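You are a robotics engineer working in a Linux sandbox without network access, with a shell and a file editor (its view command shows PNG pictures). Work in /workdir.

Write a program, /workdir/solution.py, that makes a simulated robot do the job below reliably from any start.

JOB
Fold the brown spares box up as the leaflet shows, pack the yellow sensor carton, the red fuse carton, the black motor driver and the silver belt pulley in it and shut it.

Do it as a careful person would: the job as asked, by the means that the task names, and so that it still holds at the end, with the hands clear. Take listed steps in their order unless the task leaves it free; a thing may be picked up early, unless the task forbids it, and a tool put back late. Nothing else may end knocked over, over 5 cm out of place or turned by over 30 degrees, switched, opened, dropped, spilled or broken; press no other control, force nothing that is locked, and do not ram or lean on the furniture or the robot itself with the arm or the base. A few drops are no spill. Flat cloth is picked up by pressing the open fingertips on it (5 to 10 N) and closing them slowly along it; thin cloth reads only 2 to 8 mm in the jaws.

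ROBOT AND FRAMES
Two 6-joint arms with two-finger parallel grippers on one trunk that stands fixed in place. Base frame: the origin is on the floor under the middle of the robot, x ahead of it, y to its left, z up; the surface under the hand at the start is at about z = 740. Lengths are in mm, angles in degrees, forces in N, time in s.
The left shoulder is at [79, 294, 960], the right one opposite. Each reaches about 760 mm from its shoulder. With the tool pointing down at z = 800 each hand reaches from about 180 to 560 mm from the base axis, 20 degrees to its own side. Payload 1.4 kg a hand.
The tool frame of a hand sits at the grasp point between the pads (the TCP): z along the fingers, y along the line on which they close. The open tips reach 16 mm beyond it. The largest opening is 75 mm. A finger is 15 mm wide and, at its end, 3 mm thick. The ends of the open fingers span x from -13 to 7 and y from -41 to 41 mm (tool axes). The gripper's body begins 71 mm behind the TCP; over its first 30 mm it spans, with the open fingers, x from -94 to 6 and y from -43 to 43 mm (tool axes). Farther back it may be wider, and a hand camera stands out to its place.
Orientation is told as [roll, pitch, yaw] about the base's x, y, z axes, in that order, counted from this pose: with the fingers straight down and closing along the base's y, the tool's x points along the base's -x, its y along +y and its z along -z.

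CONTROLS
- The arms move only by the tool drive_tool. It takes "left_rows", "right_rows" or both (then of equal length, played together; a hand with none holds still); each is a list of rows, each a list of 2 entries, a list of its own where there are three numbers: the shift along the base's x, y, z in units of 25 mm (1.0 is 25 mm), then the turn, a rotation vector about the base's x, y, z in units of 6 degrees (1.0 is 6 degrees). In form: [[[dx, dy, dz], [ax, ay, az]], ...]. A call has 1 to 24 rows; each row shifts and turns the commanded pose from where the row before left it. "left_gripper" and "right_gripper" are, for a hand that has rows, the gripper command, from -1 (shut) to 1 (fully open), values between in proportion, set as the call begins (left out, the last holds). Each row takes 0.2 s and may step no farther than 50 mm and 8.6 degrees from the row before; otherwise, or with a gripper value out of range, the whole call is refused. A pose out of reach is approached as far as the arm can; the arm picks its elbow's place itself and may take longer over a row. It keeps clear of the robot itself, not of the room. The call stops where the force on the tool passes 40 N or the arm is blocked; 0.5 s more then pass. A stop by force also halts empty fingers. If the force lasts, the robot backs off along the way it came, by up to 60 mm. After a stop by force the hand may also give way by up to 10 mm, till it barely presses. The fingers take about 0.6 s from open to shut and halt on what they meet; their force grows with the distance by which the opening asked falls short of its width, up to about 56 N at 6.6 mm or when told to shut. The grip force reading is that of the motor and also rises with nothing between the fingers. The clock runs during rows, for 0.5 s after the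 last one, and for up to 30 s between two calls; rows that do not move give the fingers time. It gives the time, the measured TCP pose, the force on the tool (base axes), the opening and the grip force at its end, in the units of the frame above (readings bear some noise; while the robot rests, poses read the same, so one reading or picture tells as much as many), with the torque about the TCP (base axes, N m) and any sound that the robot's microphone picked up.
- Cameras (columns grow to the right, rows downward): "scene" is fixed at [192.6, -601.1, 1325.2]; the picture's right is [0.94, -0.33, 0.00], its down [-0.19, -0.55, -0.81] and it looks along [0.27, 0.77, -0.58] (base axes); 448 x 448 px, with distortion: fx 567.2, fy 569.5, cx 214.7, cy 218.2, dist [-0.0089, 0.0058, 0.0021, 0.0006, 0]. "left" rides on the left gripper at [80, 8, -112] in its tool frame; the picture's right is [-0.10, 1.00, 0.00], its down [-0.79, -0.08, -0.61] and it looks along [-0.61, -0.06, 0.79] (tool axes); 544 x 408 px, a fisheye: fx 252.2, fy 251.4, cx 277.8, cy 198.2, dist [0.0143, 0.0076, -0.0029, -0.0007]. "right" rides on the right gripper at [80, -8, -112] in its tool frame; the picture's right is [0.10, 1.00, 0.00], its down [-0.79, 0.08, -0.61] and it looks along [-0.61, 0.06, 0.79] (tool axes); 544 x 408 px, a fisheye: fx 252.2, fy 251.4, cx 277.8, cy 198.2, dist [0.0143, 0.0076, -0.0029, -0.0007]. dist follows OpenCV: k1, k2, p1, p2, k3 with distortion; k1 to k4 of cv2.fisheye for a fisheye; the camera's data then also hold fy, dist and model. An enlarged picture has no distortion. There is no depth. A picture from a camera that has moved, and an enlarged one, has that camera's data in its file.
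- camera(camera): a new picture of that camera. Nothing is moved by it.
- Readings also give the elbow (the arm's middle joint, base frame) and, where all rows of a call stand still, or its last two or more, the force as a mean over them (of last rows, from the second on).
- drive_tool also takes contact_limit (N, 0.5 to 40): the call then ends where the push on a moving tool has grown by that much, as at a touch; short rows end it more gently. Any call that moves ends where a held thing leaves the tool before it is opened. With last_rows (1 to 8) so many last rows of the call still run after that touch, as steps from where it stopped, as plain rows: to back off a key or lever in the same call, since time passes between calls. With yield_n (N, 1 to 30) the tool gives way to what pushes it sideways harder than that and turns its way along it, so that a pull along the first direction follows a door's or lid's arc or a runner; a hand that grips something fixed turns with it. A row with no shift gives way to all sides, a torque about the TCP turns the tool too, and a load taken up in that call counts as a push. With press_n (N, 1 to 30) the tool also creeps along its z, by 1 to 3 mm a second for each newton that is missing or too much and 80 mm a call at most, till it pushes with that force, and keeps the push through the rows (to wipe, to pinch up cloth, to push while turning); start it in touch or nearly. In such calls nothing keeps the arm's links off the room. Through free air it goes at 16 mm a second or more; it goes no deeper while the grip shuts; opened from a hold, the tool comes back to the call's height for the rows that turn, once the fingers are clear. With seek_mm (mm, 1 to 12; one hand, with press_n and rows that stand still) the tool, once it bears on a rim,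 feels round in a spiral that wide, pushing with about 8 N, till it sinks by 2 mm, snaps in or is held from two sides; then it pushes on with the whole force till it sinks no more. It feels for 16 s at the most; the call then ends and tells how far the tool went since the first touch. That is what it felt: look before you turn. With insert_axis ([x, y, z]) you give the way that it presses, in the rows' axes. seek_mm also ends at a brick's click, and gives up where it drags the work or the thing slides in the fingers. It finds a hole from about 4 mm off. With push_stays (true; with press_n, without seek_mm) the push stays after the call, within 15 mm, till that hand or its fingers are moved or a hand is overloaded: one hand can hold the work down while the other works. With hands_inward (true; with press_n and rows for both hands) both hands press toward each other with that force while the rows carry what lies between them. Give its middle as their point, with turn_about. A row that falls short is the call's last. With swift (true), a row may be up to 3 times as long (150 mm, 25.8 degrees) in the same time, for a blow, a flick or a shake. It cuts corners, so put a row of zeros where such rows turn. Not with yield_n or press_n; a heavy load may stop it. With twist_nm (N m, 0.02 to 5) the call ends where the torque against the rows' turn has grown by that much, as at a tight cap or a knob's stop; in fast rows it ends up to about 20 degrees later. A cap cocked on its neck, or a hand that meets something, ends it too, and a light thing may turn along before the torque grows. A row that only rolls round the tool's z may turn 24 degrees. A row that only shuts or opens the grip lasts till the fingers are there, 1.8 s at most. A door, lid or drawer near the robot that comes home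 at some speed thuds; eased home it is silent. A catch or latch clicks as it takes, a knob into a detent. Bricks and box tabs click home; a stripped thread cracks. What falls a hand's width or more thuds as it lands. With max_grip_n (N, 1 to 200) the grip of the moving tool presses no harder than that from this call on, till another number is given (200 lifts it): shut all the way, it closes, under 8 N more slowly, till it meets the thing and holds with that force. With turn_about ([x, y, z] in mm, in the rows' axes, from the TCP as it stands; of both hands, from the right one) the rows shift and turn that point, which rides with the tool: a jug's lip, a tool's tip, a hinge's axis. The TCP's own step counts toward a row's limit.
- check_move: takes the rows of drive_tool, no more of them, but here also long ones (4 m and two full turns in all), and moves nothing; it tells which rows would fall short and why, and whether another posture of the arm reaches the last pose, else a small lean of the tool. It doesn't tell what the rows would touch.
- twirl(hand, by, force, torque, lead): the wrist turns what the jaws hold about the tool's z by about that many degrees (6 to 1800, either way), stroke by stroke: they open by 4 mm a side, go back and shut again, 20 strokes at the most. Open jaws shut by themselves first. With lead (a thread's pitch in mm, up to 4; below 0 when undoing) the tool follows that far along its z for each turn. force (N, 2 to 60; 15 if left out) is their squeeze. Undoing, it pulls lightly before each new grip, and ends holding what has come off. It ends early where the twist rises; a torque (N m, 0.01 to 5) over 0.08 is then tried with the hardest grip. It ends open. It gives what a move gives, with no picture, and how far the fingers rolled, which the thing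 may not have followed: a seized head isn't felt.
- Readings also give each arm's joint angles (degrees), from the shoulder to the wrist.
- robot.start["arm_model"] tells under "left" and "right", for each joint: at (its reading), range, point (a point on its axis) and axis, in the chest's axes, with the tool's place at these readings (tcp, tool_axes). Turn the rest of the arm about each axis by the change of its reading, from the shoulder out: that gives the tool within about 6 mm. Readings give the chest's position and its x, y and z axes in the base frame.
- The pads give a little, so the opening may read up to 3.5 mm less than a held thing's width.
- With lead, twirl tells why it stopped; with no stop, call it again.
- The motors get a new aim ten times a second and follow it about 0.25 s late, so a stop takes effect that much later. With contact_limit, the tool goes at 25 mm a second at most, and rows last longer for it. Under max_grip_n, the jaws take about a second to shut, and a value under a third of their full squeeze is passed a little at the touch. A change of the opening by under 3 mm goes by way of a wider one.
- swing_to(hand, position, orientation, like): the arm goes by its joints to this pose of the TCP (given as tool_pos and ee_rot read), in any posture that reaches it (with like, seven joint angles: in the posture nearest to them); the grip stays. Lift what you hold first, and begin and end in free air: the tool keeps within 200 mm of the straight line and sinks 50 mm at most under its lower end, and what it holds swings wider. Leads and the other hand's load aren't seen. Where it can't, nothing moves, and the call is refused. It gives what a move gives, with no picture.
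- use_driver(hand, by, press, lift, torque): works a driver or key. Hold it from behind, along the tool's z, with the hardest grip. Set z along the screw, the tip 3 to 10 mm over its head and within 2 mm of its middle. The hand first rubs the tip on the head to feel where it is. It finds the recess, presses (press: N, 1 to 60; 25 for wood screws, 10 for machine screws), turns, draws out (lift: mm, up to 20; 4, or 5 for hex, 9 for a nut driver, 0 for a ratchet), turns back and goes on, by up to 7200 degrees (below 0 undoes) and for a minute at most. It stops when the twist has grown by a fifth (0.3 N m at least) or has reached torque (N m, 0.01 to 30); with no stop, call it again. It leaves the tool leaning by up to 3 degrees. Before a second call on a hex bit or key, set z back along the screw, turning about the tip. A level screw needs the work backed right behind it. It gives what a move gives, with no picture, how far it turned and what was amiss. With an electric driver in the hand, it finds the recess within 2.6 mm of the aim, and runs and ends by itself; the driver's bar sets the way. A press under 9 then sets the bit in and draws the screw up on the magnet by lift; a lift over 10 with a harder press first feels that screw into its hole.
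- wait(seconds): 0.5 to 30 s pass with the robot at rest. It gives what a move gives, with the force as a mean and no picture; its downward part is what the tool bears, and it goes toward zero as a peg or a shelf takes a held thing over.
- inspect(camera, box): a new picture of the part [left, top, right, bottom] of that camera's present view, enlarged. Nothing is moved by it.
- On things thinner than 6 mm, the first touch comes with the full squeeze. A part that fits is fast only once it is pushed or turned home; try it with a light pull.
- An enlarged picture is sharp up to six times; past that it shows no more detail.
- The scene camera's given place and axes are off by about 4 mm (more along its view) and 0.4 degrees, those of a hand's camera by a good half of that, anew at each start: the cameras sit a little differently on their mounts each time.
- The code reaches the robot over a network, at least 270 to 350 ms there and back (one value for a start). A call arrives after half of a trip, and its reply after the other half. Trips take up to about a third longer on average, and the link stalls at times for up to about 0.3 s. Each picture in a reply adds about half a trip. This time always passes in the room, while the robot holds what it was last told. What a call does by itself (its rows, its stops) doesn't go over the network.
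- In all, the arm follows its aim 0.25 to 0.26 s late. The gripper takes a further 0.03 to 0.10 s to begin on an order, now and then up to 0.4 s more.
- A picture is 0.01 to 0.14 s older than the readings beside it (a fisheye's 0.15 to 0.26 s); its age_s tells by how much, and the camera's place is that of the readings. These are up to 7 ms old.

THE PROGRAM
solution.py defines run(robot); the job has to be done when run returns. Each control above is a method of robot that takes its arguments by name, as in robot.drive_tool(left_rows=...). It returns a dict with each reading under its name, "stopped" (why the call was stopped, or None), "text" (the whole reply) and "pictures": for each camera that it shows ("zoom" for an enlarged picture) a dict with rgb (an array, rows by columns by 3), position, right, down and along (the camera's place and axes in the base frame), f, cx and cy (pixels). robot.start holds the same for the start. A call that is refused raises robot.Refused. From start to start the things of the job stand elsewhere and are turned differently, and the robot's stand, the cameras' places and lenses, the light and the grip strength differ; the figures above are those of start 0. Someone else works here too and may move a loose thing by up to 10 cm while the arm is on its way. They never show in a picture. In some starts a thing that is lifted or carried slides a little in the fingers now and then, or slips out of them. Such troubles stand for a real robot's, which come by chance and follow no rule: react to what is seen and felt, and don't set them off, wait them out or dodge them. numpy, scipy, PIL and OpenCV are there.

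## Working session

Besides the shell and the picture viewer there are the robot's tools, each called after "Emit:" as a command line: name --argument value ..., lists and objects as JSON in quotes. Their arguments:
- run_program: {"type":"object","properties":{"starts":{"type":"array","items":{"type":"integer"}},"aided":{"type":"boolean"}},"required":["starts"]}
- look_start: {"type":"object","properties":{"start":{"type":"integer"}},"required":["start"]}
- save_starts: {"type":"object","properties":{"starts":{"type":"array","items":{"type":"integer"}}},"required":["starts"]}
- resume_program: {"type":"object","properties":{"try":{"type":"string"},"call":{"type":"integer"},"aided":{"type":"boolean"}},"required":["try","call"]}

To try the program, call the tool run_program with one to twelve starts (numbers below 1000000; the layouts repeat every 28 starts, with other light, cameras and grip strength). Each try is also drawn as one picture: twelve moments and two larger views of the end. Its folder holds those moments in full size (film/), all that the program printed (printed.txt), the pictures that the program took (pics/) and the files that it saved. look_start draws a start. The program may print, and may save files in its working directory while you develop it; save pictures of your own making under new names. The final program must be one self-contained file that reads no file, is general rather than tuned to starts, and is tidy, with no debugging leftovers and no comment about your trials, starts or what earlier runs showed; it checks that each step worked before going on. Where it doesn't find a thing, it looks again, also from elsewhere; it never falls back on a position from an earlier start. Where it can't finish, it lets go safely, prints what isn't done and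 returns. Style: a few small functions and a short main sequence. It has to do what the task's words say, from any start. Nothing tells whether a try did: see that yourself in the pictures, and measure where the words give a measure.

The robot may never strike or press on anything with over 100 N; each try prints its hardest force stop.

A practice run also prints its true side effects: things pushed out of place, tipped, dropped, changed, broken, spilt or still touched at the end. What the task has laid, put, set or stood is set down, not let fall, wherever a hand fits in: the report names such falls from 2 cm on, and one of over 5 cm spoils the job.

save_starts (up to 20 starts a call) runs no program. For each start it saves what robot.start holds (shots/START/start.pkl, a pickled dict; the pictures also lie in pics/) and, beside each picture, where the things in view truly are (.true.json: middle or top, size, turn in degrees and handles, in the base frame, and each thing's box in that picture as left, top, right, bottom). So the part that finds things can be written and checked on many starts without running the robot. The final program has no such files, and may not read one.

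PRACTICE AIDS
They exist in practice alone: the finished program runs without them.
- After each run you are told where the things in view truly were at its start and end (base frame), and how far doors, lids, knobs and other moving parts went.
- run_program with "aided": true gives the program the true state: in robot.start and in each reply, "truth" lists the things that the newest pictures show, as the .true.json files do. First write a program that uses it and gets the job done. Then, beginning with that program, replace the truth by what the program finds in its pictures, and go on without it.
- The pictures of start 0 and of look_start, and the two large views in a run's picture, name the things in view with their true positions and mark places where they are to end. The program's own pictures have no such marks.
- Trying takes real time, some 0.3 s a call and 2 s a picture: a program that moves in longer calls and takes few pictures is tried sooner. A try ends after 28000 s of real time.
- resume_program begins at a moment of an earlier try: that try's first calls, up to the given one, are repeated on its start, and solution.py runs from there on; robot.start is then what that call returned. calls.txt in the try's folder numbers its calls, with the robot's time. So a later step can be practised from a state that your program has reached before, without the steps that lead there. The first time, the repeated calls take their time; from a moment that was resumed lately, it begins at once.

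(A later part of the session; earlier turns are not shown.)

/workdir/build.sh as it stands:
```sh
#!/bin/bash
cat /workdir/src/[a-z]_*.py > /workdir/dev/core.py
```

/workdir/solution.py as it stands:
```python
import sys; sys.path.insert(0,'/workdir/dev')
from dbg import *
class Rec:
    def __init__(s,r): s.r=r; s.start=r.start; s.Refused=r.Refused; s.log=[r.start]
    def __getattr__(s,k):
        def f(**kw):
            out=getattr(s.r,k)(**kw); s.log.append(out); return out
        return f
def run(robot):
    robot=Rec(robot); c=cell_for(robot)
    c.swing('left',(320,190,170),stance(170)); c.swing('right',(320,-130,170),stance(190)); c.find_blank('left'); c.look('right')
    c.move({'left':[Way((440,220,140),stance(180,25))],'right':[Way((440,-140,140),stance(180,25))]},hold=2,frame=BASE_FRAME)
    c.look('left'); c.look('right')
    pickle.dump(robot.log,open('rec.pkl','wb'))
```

```bash
cd /workdir && ls && wc -l src/* dev/* && cat build.sh && cat solution.py
```

```text
bak
build.sh
dev
lg
mont.py
pics
runs
shots
solution.py
src
start0
tmp
    125 src/a_geometry.py
    113 src/b_camera.py
    140 src/c_arm.py
    279 src/d_cell.py
    363 src/e_fold.py
     90 src/g_lid.py
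      0 dev/__pycache__
     50 dev/base.py
     61 dev/coll.py
   1110 dev/core.py
    101 dev/dbg.py
     26 dev/kin.py
     19 dev/off.py
    126 dev/rig.py
      5 dev/spheres.pkl
     90 dev/vis.py
   2698 totalwc: dev/__pycache__: Is a directory
```

```bash
cd /workdir && cat src/a_geometry.py src/b_camera.py
```

```text
"""Folds the spares box as its leaflet shows, packs the four parts in it and shuts it.

Lengths are in mm, angles in degrees, forces in N.  The box frame has its origin on the mat under
the middle of the box's floor, u toward the far side wall, v toward the front wall and z up.
"""
import re
from collections import namedtuple
from copy import copy

import cv2
import numpy as np

RAD = np.pi / 180
TABLE = 740.0
CARD = 3.0
HANDS = ("left", "right")
U, V, UP = np.eye(3)
DOWNWARD = np.diag([-1.0, 1.0, -1.0])


class Trouble(Exception):
    """A step did not go as planned."""


def turn(vector):
    """Rotation matrix of a rotation vector."""
    return cv2.Rodrigues(np.asarray(vector, float) * RAD)[0]


def turn_of(matrix):
    """Rotation vector of a rotation matrix."""
    return cv2.Rodrigues(matrix)[0].ravel() / RAD


def unit(vector):
    return vector / (np.linalg.norm(vector, axis=-1, keepdims=True) + 1e-12)


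def skew(vector):
    return np.cross(np.eye(3), vector)


def stance(azimuth, pitch=0.0, roll=0.0):
    """Tool axes with the camera toward azimuth, leaning that way by pitch and to its right by roll."""
    return turn(UP * azimuth) @ turn(U * roll) @ turn(V * pitch) @ np.diag([1.0, -1.0, -1.0])


# ---------------------------------------------------------------------------- the blank

Panel = namedtuple("Panel", "parent hinge outward outline")


def blank_panels():
    """The panels of the flat blank, parents first; outlines run anticlockwise."""
    def symmetric(half):
        return half + [(-u, v) for u, v in half[::-1]]

    inner = [(80.8, 134.3), (77.2, 182), (64, 182), (61.5, 185), (30.5, 185), (28, 182)]
    panels = {
        "floor": Panel(None, 0, U, symmetric([(84, -76.6), (84, 76.7)])),
        "front wall": Panel("floor", 76.7, V, symmetric([(85, 76.7), (85, 127.5)])),
        "wall top": Panel("front wall", 127.5, V, symmetric([(81, 127.5), (81, 134.3)])),
        "inner wall": Panel("wall top", 134.3, V, symmetric(inner)),
        "back wall": Panel("floor", 76.6, -V, symmetric([(83.4, -127.4), (83.4, -76.6)])),
        "lid": Panel("back wall", 127.4, -V, symmetric([(79.5, -270), (79.5, -127.4)])),
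        "flap": Panel("lid", 270, -V, symmetric([(62.2, -311.2), (74, -270)])),
    }
    for end, sign in (("far", 1), ("near", -1)):
        def mirrored(*points):
            return [(sign * u, v) for u, v in points][::sign]

        side = end + " side"
        panels[side] = Panel("floor", 84, sign * U, mirrored((84, -73), (134.5, -73), (134.5, 73), (84, 73)))
        panels[end + " front ear"] = Panel(
            side, 73.2, V, mirrored((87, 73.2), (132.3, 73.2), (132.3, 112), (121.7, 132), (87, 132)))
        panels[end + " back ear"] = Panel(
            side, 73.2, -V, mirrored((87.3, -130.7), (122, -130.7), (132.3, -111), (132.3, -73.2), (87.3, -73.2)))
        panels[end + " wing"] = Panel("lid", 79, sign * U, mirrored(
            (79, -263), (121.9, -245), (121.7, -179.5), (113, -162.3), (104.6, -149.6), (95.6, -139.8),
            (87.9, -134.6), (79, -133)))
    return panels


PANELS = blank_panels()
NAMES = list(PANELS)


def lineage(name):
    return [] if name is None else [name] + lineage(PANELS[name].parent)


CARRIED_BY = np.array([[crease in lineage(name) for crease in NAMES] for name in NAMES])
HINGES = np.array([p.outward * p.hinge + UP * CARD / 2 for p in PANELS.values()])
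HINGE_AXES = np.array([np.cross(p.outward, UP) for p in PANELS.values()])


def folded(angles):
    """Turn and shift that take each panel from the flat blank to its place at these crease angles."""
    turns, shifts = [np.eye(3)], [np.zeros(3)]
    for k, name in enumerate(NAMES[1:], 1):
        parent = NAMES.index(PANELS[name].parent)
        turns.append(turns[parent] @ turn(HINGE_AXES[k] * angles[k]))
        shifts.append(shifts[parent] + (turns[parent] - turns[k]) @ HINGES[k])
    return np.array(turns), np.array(shifts)


def outline_points(step, corners):
    """Points along the panels' rims in the card's mid-plane, their outward normals and their panels."""
    points, normals, owners = [], [], []
    for k, panel in enumerate(PANELS.values()):
        ring = np.c_[panel.outline, np.full(len(panel.outline), CARD / 2)]
        for a, b in zip(ring, np.roll(ring, -1, 0)):
            length, along = np.linalg.norm(b - a), unit(b - a)
            if corners:
                places = np.arange(0, length, step)
            else:
                places = np.linspace(2.5, length - 2.5, int(length / step)) if length > 8 else []
            points += [a + along * s for s in places]
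            normals += [np.cross(along, UP)] * len(places)
            owners += [k] * len(places)
    return np.array(points), np.array(normals), np.array(owners)


RIM = outline_points(4, corners=False)
CONTOUR = outline_points(16, corners=True)


# ---------------------------------------------------------------------------- pictures

MAT_HUE = np.array([-0.28, -0.15])
CARD_HUE = np.array([0.185, -0.27])
MOUNTS = {"left": (np.array([79.51, 7.66, -111.65]), turn([-28.43, -31.36, 91.76])),
          "right": (np.array([79.13, -7.76, -111.92]), turn([-30.57, -27.71, 81.09]))}


def sample(image, pixels, mode=cv2.INTER_LINEAR):
    pixels = pixels.astype("f4")
    return cv2.remap(image, pixels[..., 0], pixels[..., 1], mode)


def peak(values, places, half_width):
    """Place and height of each row's highest peak, between samples."""
    rows, best = np.arange(len(values)), values.argmax(1)
    near = np.clip(best[:, None] + np.arange(-half_width, half_width + 1), 0, values.shape[1] - 1)
    weights = np.maximum(values[rows[:, None], near], 0) ** 2 + 1e-12
    return (places[near] * weights).sum(1) / weights.sum(1), values[rows, best]


def robust_step(slopes, gaps, scale, stiffness, pull, looseness=1.0):
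    """Step that closes the gaps, outliers aside, against a spring; also the stiffness after it."""
    step = np.zeros(slopes.shape[1])
    for _ in range(5):
        weights = 1 / (scale ** 2 + (gaps - slopes @ step) ** 2) / looseness
        total = stiffness + slopes.T @ (slopes * weights[:, None])
        step = np.linalg.solve(total, slopes.T @ (weights * gaps) + stiffness @ pull)
    return step, total


class View:
    """A hand camera's picture, with its colour cast taken out by the mat's green."""

    def __init__(self, picture, cast=None):
        self.lens = picture
        self.rgb = cv2.GaussianBlur(picture["rgb"].astype("f4"), (0, 0), 0.7) + 3
        hue = np.log(self.rgb[..., [0, 2]] / self.rgb[..., [1]])
        lit = self.rgb.max(-1) > 22
        if cast is None:
            green = lit & (np.linalg.norm(hue - MAT_HUE, axis=-1) < 0.17)
            cast = np.median(hue[green], axis=0) - MAT_HUE if green.sum() > 2000 else np.zeros(2)
        self.cast, self.hue = cast, (hue - cast).astype("f4")
        self.red = np.where(lit, self.hue[..., 0], 0).astype("f4")
        self.mat = lit & (np.linalg.norm(self.hue - MAT_HUE, axis=-1) < 0.15)
        self.card = lit & (np.linalg.norm(self.hue - CARD_HUE - [0.06, -0.08], axis=-1) < 0.22)
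        self.tone = (self.card.astype("f4") - self.mat)[::2, ::2].copy()
        self.place = self.axes = None

    def pixels(self, points):
        """Where points show in the fisheye picture."""
        local = (points - self.place) @ self.axes
        off_axis = np.hypot(local[..., 0], local[..., 1]) + 1e-9
        angle = np.minimum(np.arctan2(off_axis, local[..., 2]), 1.7)
        bent = angle * np.polyval([*self.lens["dist"][::-1], 1], angle ** 2) / off_axis
        return local[..., :2] * bent[..., None] * [self.lens["f"], self.lens["fy"]] + [self.lens["cx"], self.lens["cy"]]

    def across(self, points, normals, tangents):
        """Pixels of rim points, the rim's normals there and how far a shift of a point moves it along them."""
        pixels = self.pixels(points)
        slopes = np.stack([self.pixels(points + 0.1 * axis) - pixels for axis in np.eye(3)], -1) / 0.1
        outward = unit(np.einsum("nij,nj->ni", slopes, tangents)) @ [[0, 1], [-1, 0]]
        outward *= np.sign(np.einsum("ni,nij,nj->n", outward, slopes, normals))[:, None]
        return pixels, outward, np.einsum("ni,nij->nj", outward, slopes)

    def shape(self, points, owners):
        """Half-size mask of the outlines through these points."""
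        mask = np.zeros(self.tone.shape, "u1")
        pixels = np.round(self.pixels(points) * 8).astype("i4")
        for outline in np.split(pixels, np.flatnonzero(np.diff(owners)) + 1):
            cv2.fillPoly(mask, [outline], 1, shift=4)
        return mask

    def contrast(self, pixels, outward):
        """How clear an edge of card runs near each pixel, from 0 to 1."""
        line = pixels[:, None] + outward[:, None] * np.arange(-5, 6)[:, None]
        shade, card = np.log(sample(self.rgb, line) + 1), sample(self.card.astype("f4"), line)
        steps = np.linalg.norm(shade[:, 2:] - shade[:, :-2], axis=-1) * card[:, :-2] * (1 - np.abs(np.arange(-4, 5)) / 12)
        return np.clip(steps.max(1) / 0.15 - 0.3, 0, 1)

    def card_edges(self, pixels, outward, reach):
        """How far out from each pixel the card gives way to the mat, and whether it does."""
        steps = np.arange(-reach - 3, reach + 3.01, 0.5)
        red = sample(self.red, pixels[:, None] + outward[:, None] * steps[:, None])
        drop = (red[:, 5:-7] - red[:, 7:-5]) * ((red[:, :-12] > 0.07) & (red[:, :-12] < 0.6) & (red[:, 12:] < -0.14))
        gaps, height = peak(drop, steps[6:-6], 2)
        return gaps, height > 0.04


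def camera_mount(hand, view):
    """The camera's true place and axes on the tool, from the outline of the open fingers."""
    depth = 13.5 - 6 * np.arange(10)
    outer = np.c_[np.full(10, 6.6), [40.27, 41.38, 42.43, 43.48, 44.58, 46.69, 49.17, 51.72, 54.18, 56.7], depth]
    inner = np.r_[[[4.1, 37.7, 15.5], [0.1, 37.67, 15.5], [-3.9, 37.7, 15.5]],
                  np.c_[-7.4 - 4.5 * np.arange(7), [37.83, 37.65, 37.48, 37.61, 37.75, 37.96, 38.1], depth[:7]]]
    finger = (np.r_[outer, inner, [[6.0, 38.8, 15.5]]], np.array([V] * 10 + [-V] * 10 + [U]),
              np.r_[np.gradient(outer, axis=0), np.gradient(inner, axis=0), [V]])
    points, normals, tangents = (np.r_[part, part * [1, -1, 1]] for part in finger)
    place, axes = MOUNTS[hand]
    change = np.zeros(6)
    for reach in (12, 8, 5, 3, 2, 2):
        view.place, view.axes = place + change[:3], turn(change[3:]) @ axes
        pixels, outward, slopes = view.across(points, normals, tangents)
        steps = np.arange(-reach - 1, reach + 1.01, 0.25)
        rgb = sample(view.rgb, pixels[:, None] + outward[:, None] * steps[:, None], cv2.INTER_CUBIC)
        grey = (np.ptp(rgb[:, :-8], axis=-1) < 25) & (rgb[:, :-8].max(-1) < 110)
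        brighter = rgb[:, 6:-2].max(-1) > rgb[:, 2:-6].max(-1)
        gaps, _ = peak(np.linalg.norm(rgb[:, 6:-2] - rgb[:, 2:-6], axis=-1) * brighter * (grey + 0.2), steps[4:-4], 4)
        slopes = -np.c_[slopes, np.cross(points - view.place, slopes) * RAD]
        change += robust_step(slopes, gaps, max(0.5, reach / 6), np.diag([0.25] * 3 + [16.0] * 3), -change)[0]
    return change
```

```bash
cd /workdir && cat src/c_arm.py src/d_cell.py
```

```text
# ---------------------------------------------------------------------------- the arms

JOINTS = [0, 1, 3, 4, 5, 6]
SERVO = np.array([80, 80, 80, 10, 10, 10]) * RAD      # N m per degree of lag
FRICTION = np.array([0.3, 1.05, 0.7, 0.7, 0.6, 0.55])  # lag of a slowly moving joint
FLEX = np.array([0.05, 0.05, 0.05, 0.7, 1.05, 0])     # degrees per N m that the readings miss
LEAST_ELBOW = 33                                       # a straighter arm is not where it reads
MOST_STRETCH = 130, 23                                 # of the command beyond the tool; more reads as blocked

# What makes a reading differ from the truth: joint offsets, the shoulder's pose, sag, link lengths,
# a remainder that changes from pose to pose, and the camera's mount.
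FAULT_SPREAD = np.array([1, 1.5, 1.5, 3, 2, 3, 6, 6, 6, 1.2, 1.2, 0.3, 0.1, 0.1, 0.2, 0.2, 2, 2, 2,
                         1, 1, 0.8, 0.2, 0.2, 0.2, 0.3, 0.3, 0.3, 0.2, 0.2, 0.2])
FAULT_MEAN = np.r_[np.zeros(14), 0.7, 1.05, np.zeros(15)]
REMAINDER, OF_TOOL = np.arange(19, 25), 25

Way = namedtuple("Way", "point axes tip force pace", defaults=((0, 0, 15.5), (0, 0, 0), 30))
Way.__doc__ = "The tool's point tip goes to point (box frame) by pace mm a row, and pushes with force."


class Arm:
    """An arm's kinematics, and the commands that make its soft joints give a true pose and force."""

    margin = 0.3   # kept from the ends of the joints' ranges

    def __init__(self, hand, start):
        model, chest = start["arm_model"][hand], np.array([0, 0, 960.0])
        self.hand = hand
        self.zero, self.limits = np.array(model["at"])[JOINTS], np.array(model["range"])[JOINTS]
        self.limits[2, 0] = LEAST_ELBOW
        self.pivots, self.axes = np.array(model["point"])[JOINTS] + chest, unit(np.array(model["axis"])[JOINTS])
        self.tool = np.array(model["tcp"]) + chest, turn(turn_of(np.array(model["tool_axes"]).T))
        self.mounts, self.cast, self.trim = [], None, np.zeros(6)
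        self.command = self.goal = self.joints = self.lag = self.spring = None

    def forward(self, joints):
        """Tool place and axes, their rates per joint and the joints' pivots."""
        spin, shift, axes, pivots = np.eye(3), np.zeros(3), [], []
        for axis, pivot, angle in zip(self.axes, self.pivots, joints - self.zero):
            axes.append(spin @ axis)
            pivots.append(spin @ pivot + shift)
            spin = spin @ turn(axis * angle)
            shift = pivots[-1] - spin @ pivot
        place, axes, pivots = spin @ self.tool[0] + shift, np.array(axes), np.array(pivots)
        return place, spin @ self.tool[1], np.r_[np.cross(axes, place - pivots).T * RAD, axes.T], pivots

    def inverse(self, place, axes, joints=None):
        """Joint angles for a pose as the arm reads it, or None."""
        if joints is None:
            reach = place - self.pivots[0]
            joints = np.array([np.arctan2(reach[1], reach[0]) / RAD * self.axes[0, 2], 40, 90, 50, 90, 0])
        for _ in range(40):
            now, now_axes, rates, _ = self.forward(joints)
            miss = np.r_[place - now, turn_of(axes @ now_axes.T)]
            if np.abs(miss).max() < 0.05:
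                return joints
            step = np.linalg.solve(rates.T @ rates + 0.01 * np.eye(6), rates.T @ miss)
            joints = joints + step * min(1, 25 / np.abs(step).max())
        return None

    def slack(self, joints):
        """Distance of the joint that is nearest to an end of its range."""
        return -99 if joints is None else np.minimum(joints - self.limits[:, 0], self.limits[:, 1] - joints).min()

    def fault_effects(self, joints):
        """Shift and turn of the tool per unit of each fault."""
        place, axes, rates, pivots = self.forward(joints)
        masses = [pivots[2], pivots[3], place - axes @ [44, 0, 100]]
        loads = [sum(np.cross(m - pivots[k], -0.0118 * UP) @ rates[3:, k] for m in masses[min(k - 1, 2):])
                 for k in range(1, 5)]
        links = np.c_[unit(pivots[2] - pivots[1]), unit(pivots[3] - pivots[2]), rates[3:, 1]]
        none, same = np.zeros((3, 3)), np.eye(3)
        return np.hstack([rates, np.block([[same, skew(pivots[0] - place) * RAD], [none, same]]),
                          rates[:, 1:5] * loads, np.r_[links, none], np.eye(6),
                          np.block([[axes, skew(axes @ MOUNTS[self.hand][0]) @ axes * RAD], [none, axes]])])

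    def true_pose(self, joints, faults):
        place, axes = self.forward(joints)[:2]
        error = self.fault_effects(joints)[:, :OF_TOOL] @ faults[:OF_TOOL]
        return place + error[:3], turn(error[3:]) @ axes

    def bent(self, joints):
        """Joint readings less the bending that a push brings about."""
        return joints - (self.joints + self.spring - joints) * SERVO * FLEX * self.spring.any()

    def settings(self, place, axes, tip, force, faults):
        """Command that takes the tool on to a true pose, pushing with force at tip."""
        joints = self.joints
        for _ in range(2):
            error = self.fault_effects(joints)[:, :OF_TOOL] @ faults[:OF_TOOL]
            joints = self.inverse(place - error[:3], turn(-error[3:]) @ axes, joints)
            if joints is None:
                raise Trouble(f"the {self.hand} hand cannot reach {place.round()}")
        rates = self.forward(joints)[2]
        torques = rates.T @ np.r_[force / RAD, np.cross(axes @ tip, force)] / 1000
        most = FRICTION * (1 - 0.3 * np.clip((np.abs(joints - self.joints) - 0.5) / 2, 0, 1))
        self.lag, self.joints = np.clip(self.lag + (joints - self.joints) * FRICTION * 4, -most, most), joints
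        spring = torques * (1 / SERVO + FLEX)
        stretch = np.linalg.norm((rates @ spring).reshape(2, 3), axis=1) / MOST_STRETCH
        self.spring = spring / max(1, *stretch)
        wanted = joints + self.spring + self.lag + self.trim
        if self.slack(wanted) < self.margin:
            raise Trouble(f"the {self.hand} hand cannot reach {place.round()}")
        return self.forward(wanted)[:2]

    def commands(self, ways, origin, frame, faults):
        """Poses to command, one a row, so that the tool follows ways given in a frame."""
        poses = []
        for way in ways:
            place, axes, force = self.goal
            tip = np.array(way.tip, float)
            start, end, push = place + axes @ tip, origin + frame @ way.point, frame @ way.force
            spin = turn_of(frame @ way.axes @ axes.T)
            count = 1 + int(max(np.linalg.norm(end - start) / way.pace, np.linalg.norm(spin) / 7,
                                np.linalg.norm((push - force) / [2, 2, 5])))
            for part in np.arange(1, count + 1) / count:
                tilted = turn(spin * part) @ axes
                self.goal = start + (end - start) * part - tilted @ tip, tilted, force + (push - force) * part
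                poses.append(self.settings(*self.goal[:2], tip, self.goal[2], faults))
        return poses


def between(start, end, part):
    return start[0] + (end[0] - start[0]) * part, turn(turn_of(end[1] @ start[1].T) * part) @ start[1]


def within_rows(start, poses):
    """The poses, with more between those that lie farther apart than a row may step."""
    path = []
    for a, b in zip([start] + poses, poses):
        count = int(max(np.linalg.norm(b[0] - a[0]) / 49, np.linalg.norm(turn_of(b[1] @ a[1].T)) / 8.5)) + 1
        path += [between(a, b, part) for part in np.arange(1, count + 1) / count]
    return path


def rows_of(path):
    """Rows of drive_tool that lead from the first pose of a path through the others."""
    return [[((b[0] - a[0]) / 25).tolist(), (turn_of(b[1] @ a[1].T) / 6).tolist()] for a, b in zip(path, path[1:])]


# ---------------------------------------------------------------------------- robot and box together

FAULTS = {"left": np.arange(31), "right": np.arange(31, 62)}
POSE = np.arange(62, 65)
ANGLES = np.arange(65, 65 + len(NAMES))
BASE_FRAME = np.array([0, 0, TABLE]), np.eye(3)

Fit = namedtuple("Fit", "state doubt agreeing strain")


def box_frame(state):
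    x, y, yaw = state[POSE]
    return np.array([x, y, TABLE]), turn(UP * yaw)


def placed(state, points, owners):
    """Base-frame places of points of the flat blank, and the panels' turns and shifts."""
    origin, frame = box_frame(state)
    turns, shifts = folded(state[ANGLES])
    turns, shifts = frame @ turns, shifts @ frame.T + origin
    return np.einsum("nij,nj->ni", turns[owners], points) + shifts[owners], turns, shifts


def box_shape(view, state):
    return view.shape(placed(state, CONTOUR[0], CONTOUR[2])[0], CONTOUR[2])


def overlap(view, state):
    """Card-coloured less mat-coloured pixels within the box's outline."""
    return float((box_shape(view, state) * view.tone).sum())


def rim_contrast(view, state, name):
    """How well the picture shows the free rim of a panel, and of what it carries, where the state has it."""
    panel = PANELS[name]
    use = CARRIED_BY[RIM[2], NAMES.index(name)] & (RIM[0] @ panel.outward > panel.hinge + 5)
    points, turns, _ = placed(state, RIM[0][use], RIM[2][use])
    turns = turns[RIM[2][use]]
    normals = np.einsum("nij,nj->ni", turns, RIM[1][use])
    facing = np.abs((unit(view.place - points) * turns[:, :, 2]).sum(1))
    contrast = view.contrast(*view.across(points, normals, np.cross(turns[:, :, 2], normals))[:2])
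    return (contrast * np.clip(facing / 0.25, 0.5, 1)).mean()


def climb(score, start, steps):
    """Pattern search for the highest score."""
    best, top = start, score(start)
    for size in (1, 0.5, 0.25, 0.125):
        for _ in range(12):
            trials = [best + sign * size * step for step in steps for sign in (1, -1)]
            scores = [score(trial) for trial in trials]
            if max(scores) <= top:
                break
            best, top = trials[int(np.argmax(scores))], max(scores)
    return best, top


def rim_gaps(view, state, reach):
    """Misses of the box's visible rim, and their rates per camera shift and turn and per box state."""
    points, turns, shifts = placed(state, RIM[0], RIM[2])
    normals, faces = np.einsum("nij,nj->ni", turns[RIM[2]], RIM[1]), turns[RIM[2], :, 2]
    sight = view.place - points
    points = points - faces * (np.sign((sight * normals).sum(1) * (sight * faces).sum(1)) * CARD / 2)[:, None]
    pixels, outward, slopes = view.across(points, normals, np.cross(faces, normals))
    beyond = sample(box_shape(view, state), (pixels + 5 * outward)[:, None] / 2, cv2.INTER_NEAREST)[:, 0]
    gaps, found = view.card_edges(pixels, outward, reach)
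    use = found & (beyond == 0)
    points, slopes = points[use], slopes[use]
    hinges = np.einsum("kij,kj->ki", turns, HINGES) + shifts
    swings = np.cross(np.einsum("kij,kj->ki", turns, HINGE_AXES), points[:, None] - hinges)
    by_angle = np.einsum("nki,ni->nk", swings, slopes) * CARRIED_BY[RIM[2][use]] * RAD
    by_yaw = np.cross(points - box_frame(state)[0], slopes)[:, 2] * RAD
    return gaps[use], -np.c_[slopes, np.cross(points - view.place, slopes) * RAD], np.c_[slopes[:, :2], by_yaw, by_angle]


class Cell:
    """The robot, with one running estimate of its arms' faults, the box's pose and its crease angles."""

    def __init__(self, robot):
        self.robot, self.reply, self.clicks = robot, robot.start, 0
        self.arms = {hand: Arm(hand, robot.start) for hand in HANDS}
        self.state = np.r_[FAULT_MEAN, FAULT_MEAN, 350, 50, 0, np.zeros(len(NAMES))]
        self.doubt = np.diag(np.r_[FAULT_SPREAD, FAULT_SPREAD, 200, 200, 90, np.full(len(NAMES), 0.01)] ** 2)
        for hand in HANDS:
            self.resume(hand)

    def joints(self, hand):
        return np.array(self.reply[hand + "_joint angles"])[JOINTS]

    def reading(self, hand):
        """The tool's place and axes as the robot reads them."""
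        roll, pitch, yaw = self.reply[hand + "_ee_rot"]
        return np.array(self.reply[hand + "_tool_pos"], float), turn(UP * yaw) @ turn(V * pitch) @ turn(U * roll) @ DOWNWARD

    def gap(self, hand):
        return self.reply[hand + "_finger_gap"]

    def tip(self, hand, tip=(0, 0, 15.5)):
        """Where a point of the tool is in the box frame."""
        arm = self.arms[hand]
        place, axes = arm.true_pose(arm.bent(self.joints(hand)), self.state[FAULTS[hand]])
        origin, frame = box_frame(self.state)
        return (place + axes @ tip - origin) @ frame

    def resume(self, hand, command=None):
        """Goes on from where the arm is."""
        arm = self.arms[hand]
        arm.joints, arm.lag, arm.spring = self.joints(hand), np.zeros(6), np.zeros(6)
        arm.command = command or self.reading(hand)
        arm.goal = *arm.true_pose(arm.joints, self.state[FAULTS[hand]]), np.zeros(3)

    def move(self, ways, gaps=None, hold=1, frame=None, **options):
        """Takes the hands along their ways together, then rests for some rows; gaps are finger openings."""
        frame, gaps = frame or box_frame(self.state), gaps or {}
        arms = {hand: copy(self.arms[hand]) for hand in HANDS if hand in ways or hand in gaps}
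        paths = {hand: arm.commands(ways.get(hand, []), *frame, self.state[FAULTS[hand]]) for hand, arm in arms.items()}
        self.arms.update(arms)
        while any(paths.values()) or hold:
            paths, hold = self.drive(paths, gaps, hold, options), 0

    def drive(self, paths, gaps, hold, options):
        """Commands as much of the paths as one call takes, and returns what is left of them."""
        starts = {hand: self.arms[hand].command for hand in paths}
        paths = {hand: [starts[hand]] + within_rows(starts[hand], path) for hand, path in paths.items()}
        count = max(map(len, paths.values())) + hold
        paths = {hand: (path + path[-1:] * count)[:count] for hand, path in paths.items()}
        self.reply = self.robot.drive_tool(**{hand + "_rows": rows_of(path[:25]) for hand, path in paths.items()},
                                           **{hand + "_gripper": gap / 37.5 - 1 for hand, gap in gaps.items()}, **options)
        stopped, done = self.reply["stopped"], min(24, count - 1)
        self.clicks += self.reply["text"].count("click")
        if not stopped:
            for hand, path in paths.items():
                self.arms[hand].command = path[done]
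            if "short" in self.reply["text"]:
                raise Trouble("a move fell short")
            return {hand: path[done + 1:] for hand, path in paths.items()}
        row = re.search(r"row (\d+)", stopped)
        row = int(row[1]) if row else done
        rest = {hand: paths[hand][max(row, 2):] or paths[hand][-1:] if hand in paths else [self.arms[hand].command] for hand in HANDS}
        for hand in HANDS:
            self.arms[hand].command = self.reading(hand)
            if "blocked" in stopped and hand in stopped:
                rest[hand][-1] = between(self.reading(hand), rest[hand][-1], 0.85)
        if "held thing left" not in stopped and not ("blocked" in stopped and row >= done - hold):
            raise Trouble(stopped)
        return rest

    def pause(self, seconds):
        self.reply = self.robot.wait(seconds=seconds)

    def feasible(self, hand, choices):
        """The key of the first of some lists of ways that the hand can follow with room to spare."""
        for key, ways in choices.items():
            arm = copy(self.arms[hand])
            arm.margin = 6
            try:
                arm.commands(ways, *box_frame(self.state), self.state[FAULTS[hand]])
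                return key
            except Trouble:
                continue
        raise Trouble(f"the {hand} hand cannot reach its work")

    def borne(self, hand):
        """How much of the force that the hand should push with meets resistance, from about 0 to 1."""
        arm = self.arms[hand]
        return (arm.joints + arm.spring - self.joints(hand)) * SERVO @ arm.spring / (arm.spring * SERVO @ arm.spring)

    def miss(self, hand, way):
        return way.point - self.tip(hand, way.tip)

    def insist(self, hand, way, direction, rounds=3):
        """Pushes on along a direction until the hand has got to a way's point; returns the lead that this took."""
        aim = way.point
        for _ in range(rounds):
            short = self.miss(hand, way) @ direction
            if short < 2:
                break
            aim = aim + direction * min(short + 1, 12)
            self.move({hand: [way._replace(point=aim)]})
        return aim - way.point

    def swing(self, hand, point, axes):
        """Takes a hand by its joints to a point over the table; its command is then known for sure."""
        place, tilt = BASE_FRAME[0] + point, axes @ DOWNWARD
        euler = np.array([np.arctan2(tilt[2, 1], tilt[2, 2]), -np.arcsin(tilt[2, 0]), np.arctan2(tilt[1, 0], tilt[0, 0])])
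        self.reply = self.robot.swing_to(hand=hand, position=place.tolist(), orientation=(euler / RAD).tolist())
        self.resume(hand, (place, axes))

    def angle(self, name):
        return self.state[ANGLES[NAMES.index(name)]]

    def expect(self, name, angle, spread=6.0):
        """Notes that a crease has been worked and should now stand near this angle."""
        index = ANGLES[NAMES.index(name)]
        self.forget([index], [angle], [spread])

    def forget(self, indices, values, spreads):
        self.state[indices] = values
        self.doubt[indices, :] = self.doubt[:, indices] = 0
        self.doubt[indices, indices] = np.square(spreads)

    def aim_camera(self, hand, view, state):
        """Sets the view's camera pose; returns its shift and turn per unit of each fault."""
        arm, joints = self.arms[hand], self.joints(hand)
        mount = np.median(arm.mounts, axis=0) if arm.mounts else np.zeros(6)
        place, axes = arm.forward(joints)[:2]
        effects = arm.fault_effects(joints)
        error = effects @ state[FAULTS[hand]]
        axes = turn(error[3:]) @ axes
        stalk = axes @ (MOUNTS[hand][0] + mount[:3])
        view.place, view.axes = place + error[:3] + stalk, axes @ turn(mount[3:]) @ MOUNTS[hand][1]
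        return np.r_[effects[:3] - skew(stalk) @ effects[3:] * RAD, effects[3:]]

    def view(self, hand):
        arm = self.arms[hand]
        view = View(self.robot.camera(camera=hand)["pictures"][hand], arm.cast)
        arm.cast = view.cast
        if not arm.goal[2].any():
            arm.trim += 0.25 * np.clip(arm.joints - self.joints(hand), -1, 1)
        if len(arm.mounts) < 5 and self.gap(hand) > 74.5:
            arm.mounts.append(camera_mount(hand, view))
        self.forget(FAULTS[hand][REMAINDER], 0, FAULT_SPREAD[REMAINDER])
        self.aim_camera(hand, view, self.state)
        return view

    def fit(self, hand, view, guess, leeway):
        """The estimate that fits the box's rim in a view, if the box may have moved by leeway."""
        doubt, state = self.doubt.copy(), guess.copy()
        doubt[POSE, POSE] += np.square([leeway, leeway, leeway / 3])
        stiffness = np.linalg.inv(doubt)
        for reach in (24, 16, 10, 6, 4, 3, 3):
            by_fault = self.aim_camera(hand, view, state)
            gaps, by_camera, by_box = rim_gaps(view, state, reach)
            slopes = np.zeros((len(gaps), len(state)))
            slopes[:, FAULTS[hand]], slopes[:, POSE[0]:] = by_camera @ by_fault, by_box
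            step, total = robust_step(slopes, gaps, max(0.5, reach / 5), stiffness, self.state - state, looseness=6)
            state += step
        change = state - self.state
        return Fit(state, np.linalg.inv(total), int((np.abs(gaps - slopes @ step) < 1).sum()), change @ stiffness @ change)

    def update(self, hand, view, guess, leeway):
        """Takes a view into the estimate and notes in it how many rim points agree."""
        fit = self.fit(hand, view, self.state, leeway)
        if fit.strain > 15 or np.abs(guess - fit.state)[POSE].max() > 8:
            others = self.fit(hand, view, guess, leeway), self.fit(hand, view, guess, 80)
            fit = max(zip((fit, *others), (0, 0, 12)), key=lambda f: f[0].agreeing / 3 - f[0].strain - f[1])[0]
        view.agreeing = fit.agreeing if fit.agreeing >= 30 and fit.strain < 60 else 0
        if view.agreeing:
            self.state, self.doubt = fit.state, fit.doubt
        self.aim_camera(hand, view, self.state)
        return view

    def look(self, hand, creases=(), leeway=1.0):
        """Finds the box anew in a hand's picture, with no trust in the named creases' angles."""
        view, axes = self.view(hand), np.eye(len(self.state))
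        for name in creases:
            change = axes[ANGLES[NAMES.index(name)]]
            changes = np.arange(-60 if name.endswith(" ear") else 0, 121, 3) - self.angle(name)
            states = self.state + change * changes[:, None]
            scores = [rim_contrast(view, state, name) + overlap(view, state) / 1000 for state in states]
            self.expect(name, self.angle(name) + changes[np.argmax(scores)], 4)
        guess, _ = climb(lambda s: overlap(view, s) - 4 * np.linalg.norm((s - self.state)[POSE] * [1, 1, 3]),
                         self.state, axes[POSE] * [[24], [24], [8]])
        return self.update(hand, view, guess, leeway)

    def find_blank(self, hand):
        """Searches a hand's picture for the flat blank, wherever it lies."""
        view, axes = self.view(hand), np.eye(len(self.state))
        seeds = []
        for yaw in range(-180, 180, 30):
            for y in (-150, 50, 250):
                seed = self.state.copy()
                seed[POSE] = 340, y, yaw
                seeds.append(climb(lambda s: overlap(view, s), seed, axes[POSE] * [[60], [60], [20]]))
        guess = max(seeds, key=lambda seed: seed[1])[0]
        self.forget(POSE, guess[POSE], [40, 40, 15])
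        return self.update(hand, view, guess, 0)
```

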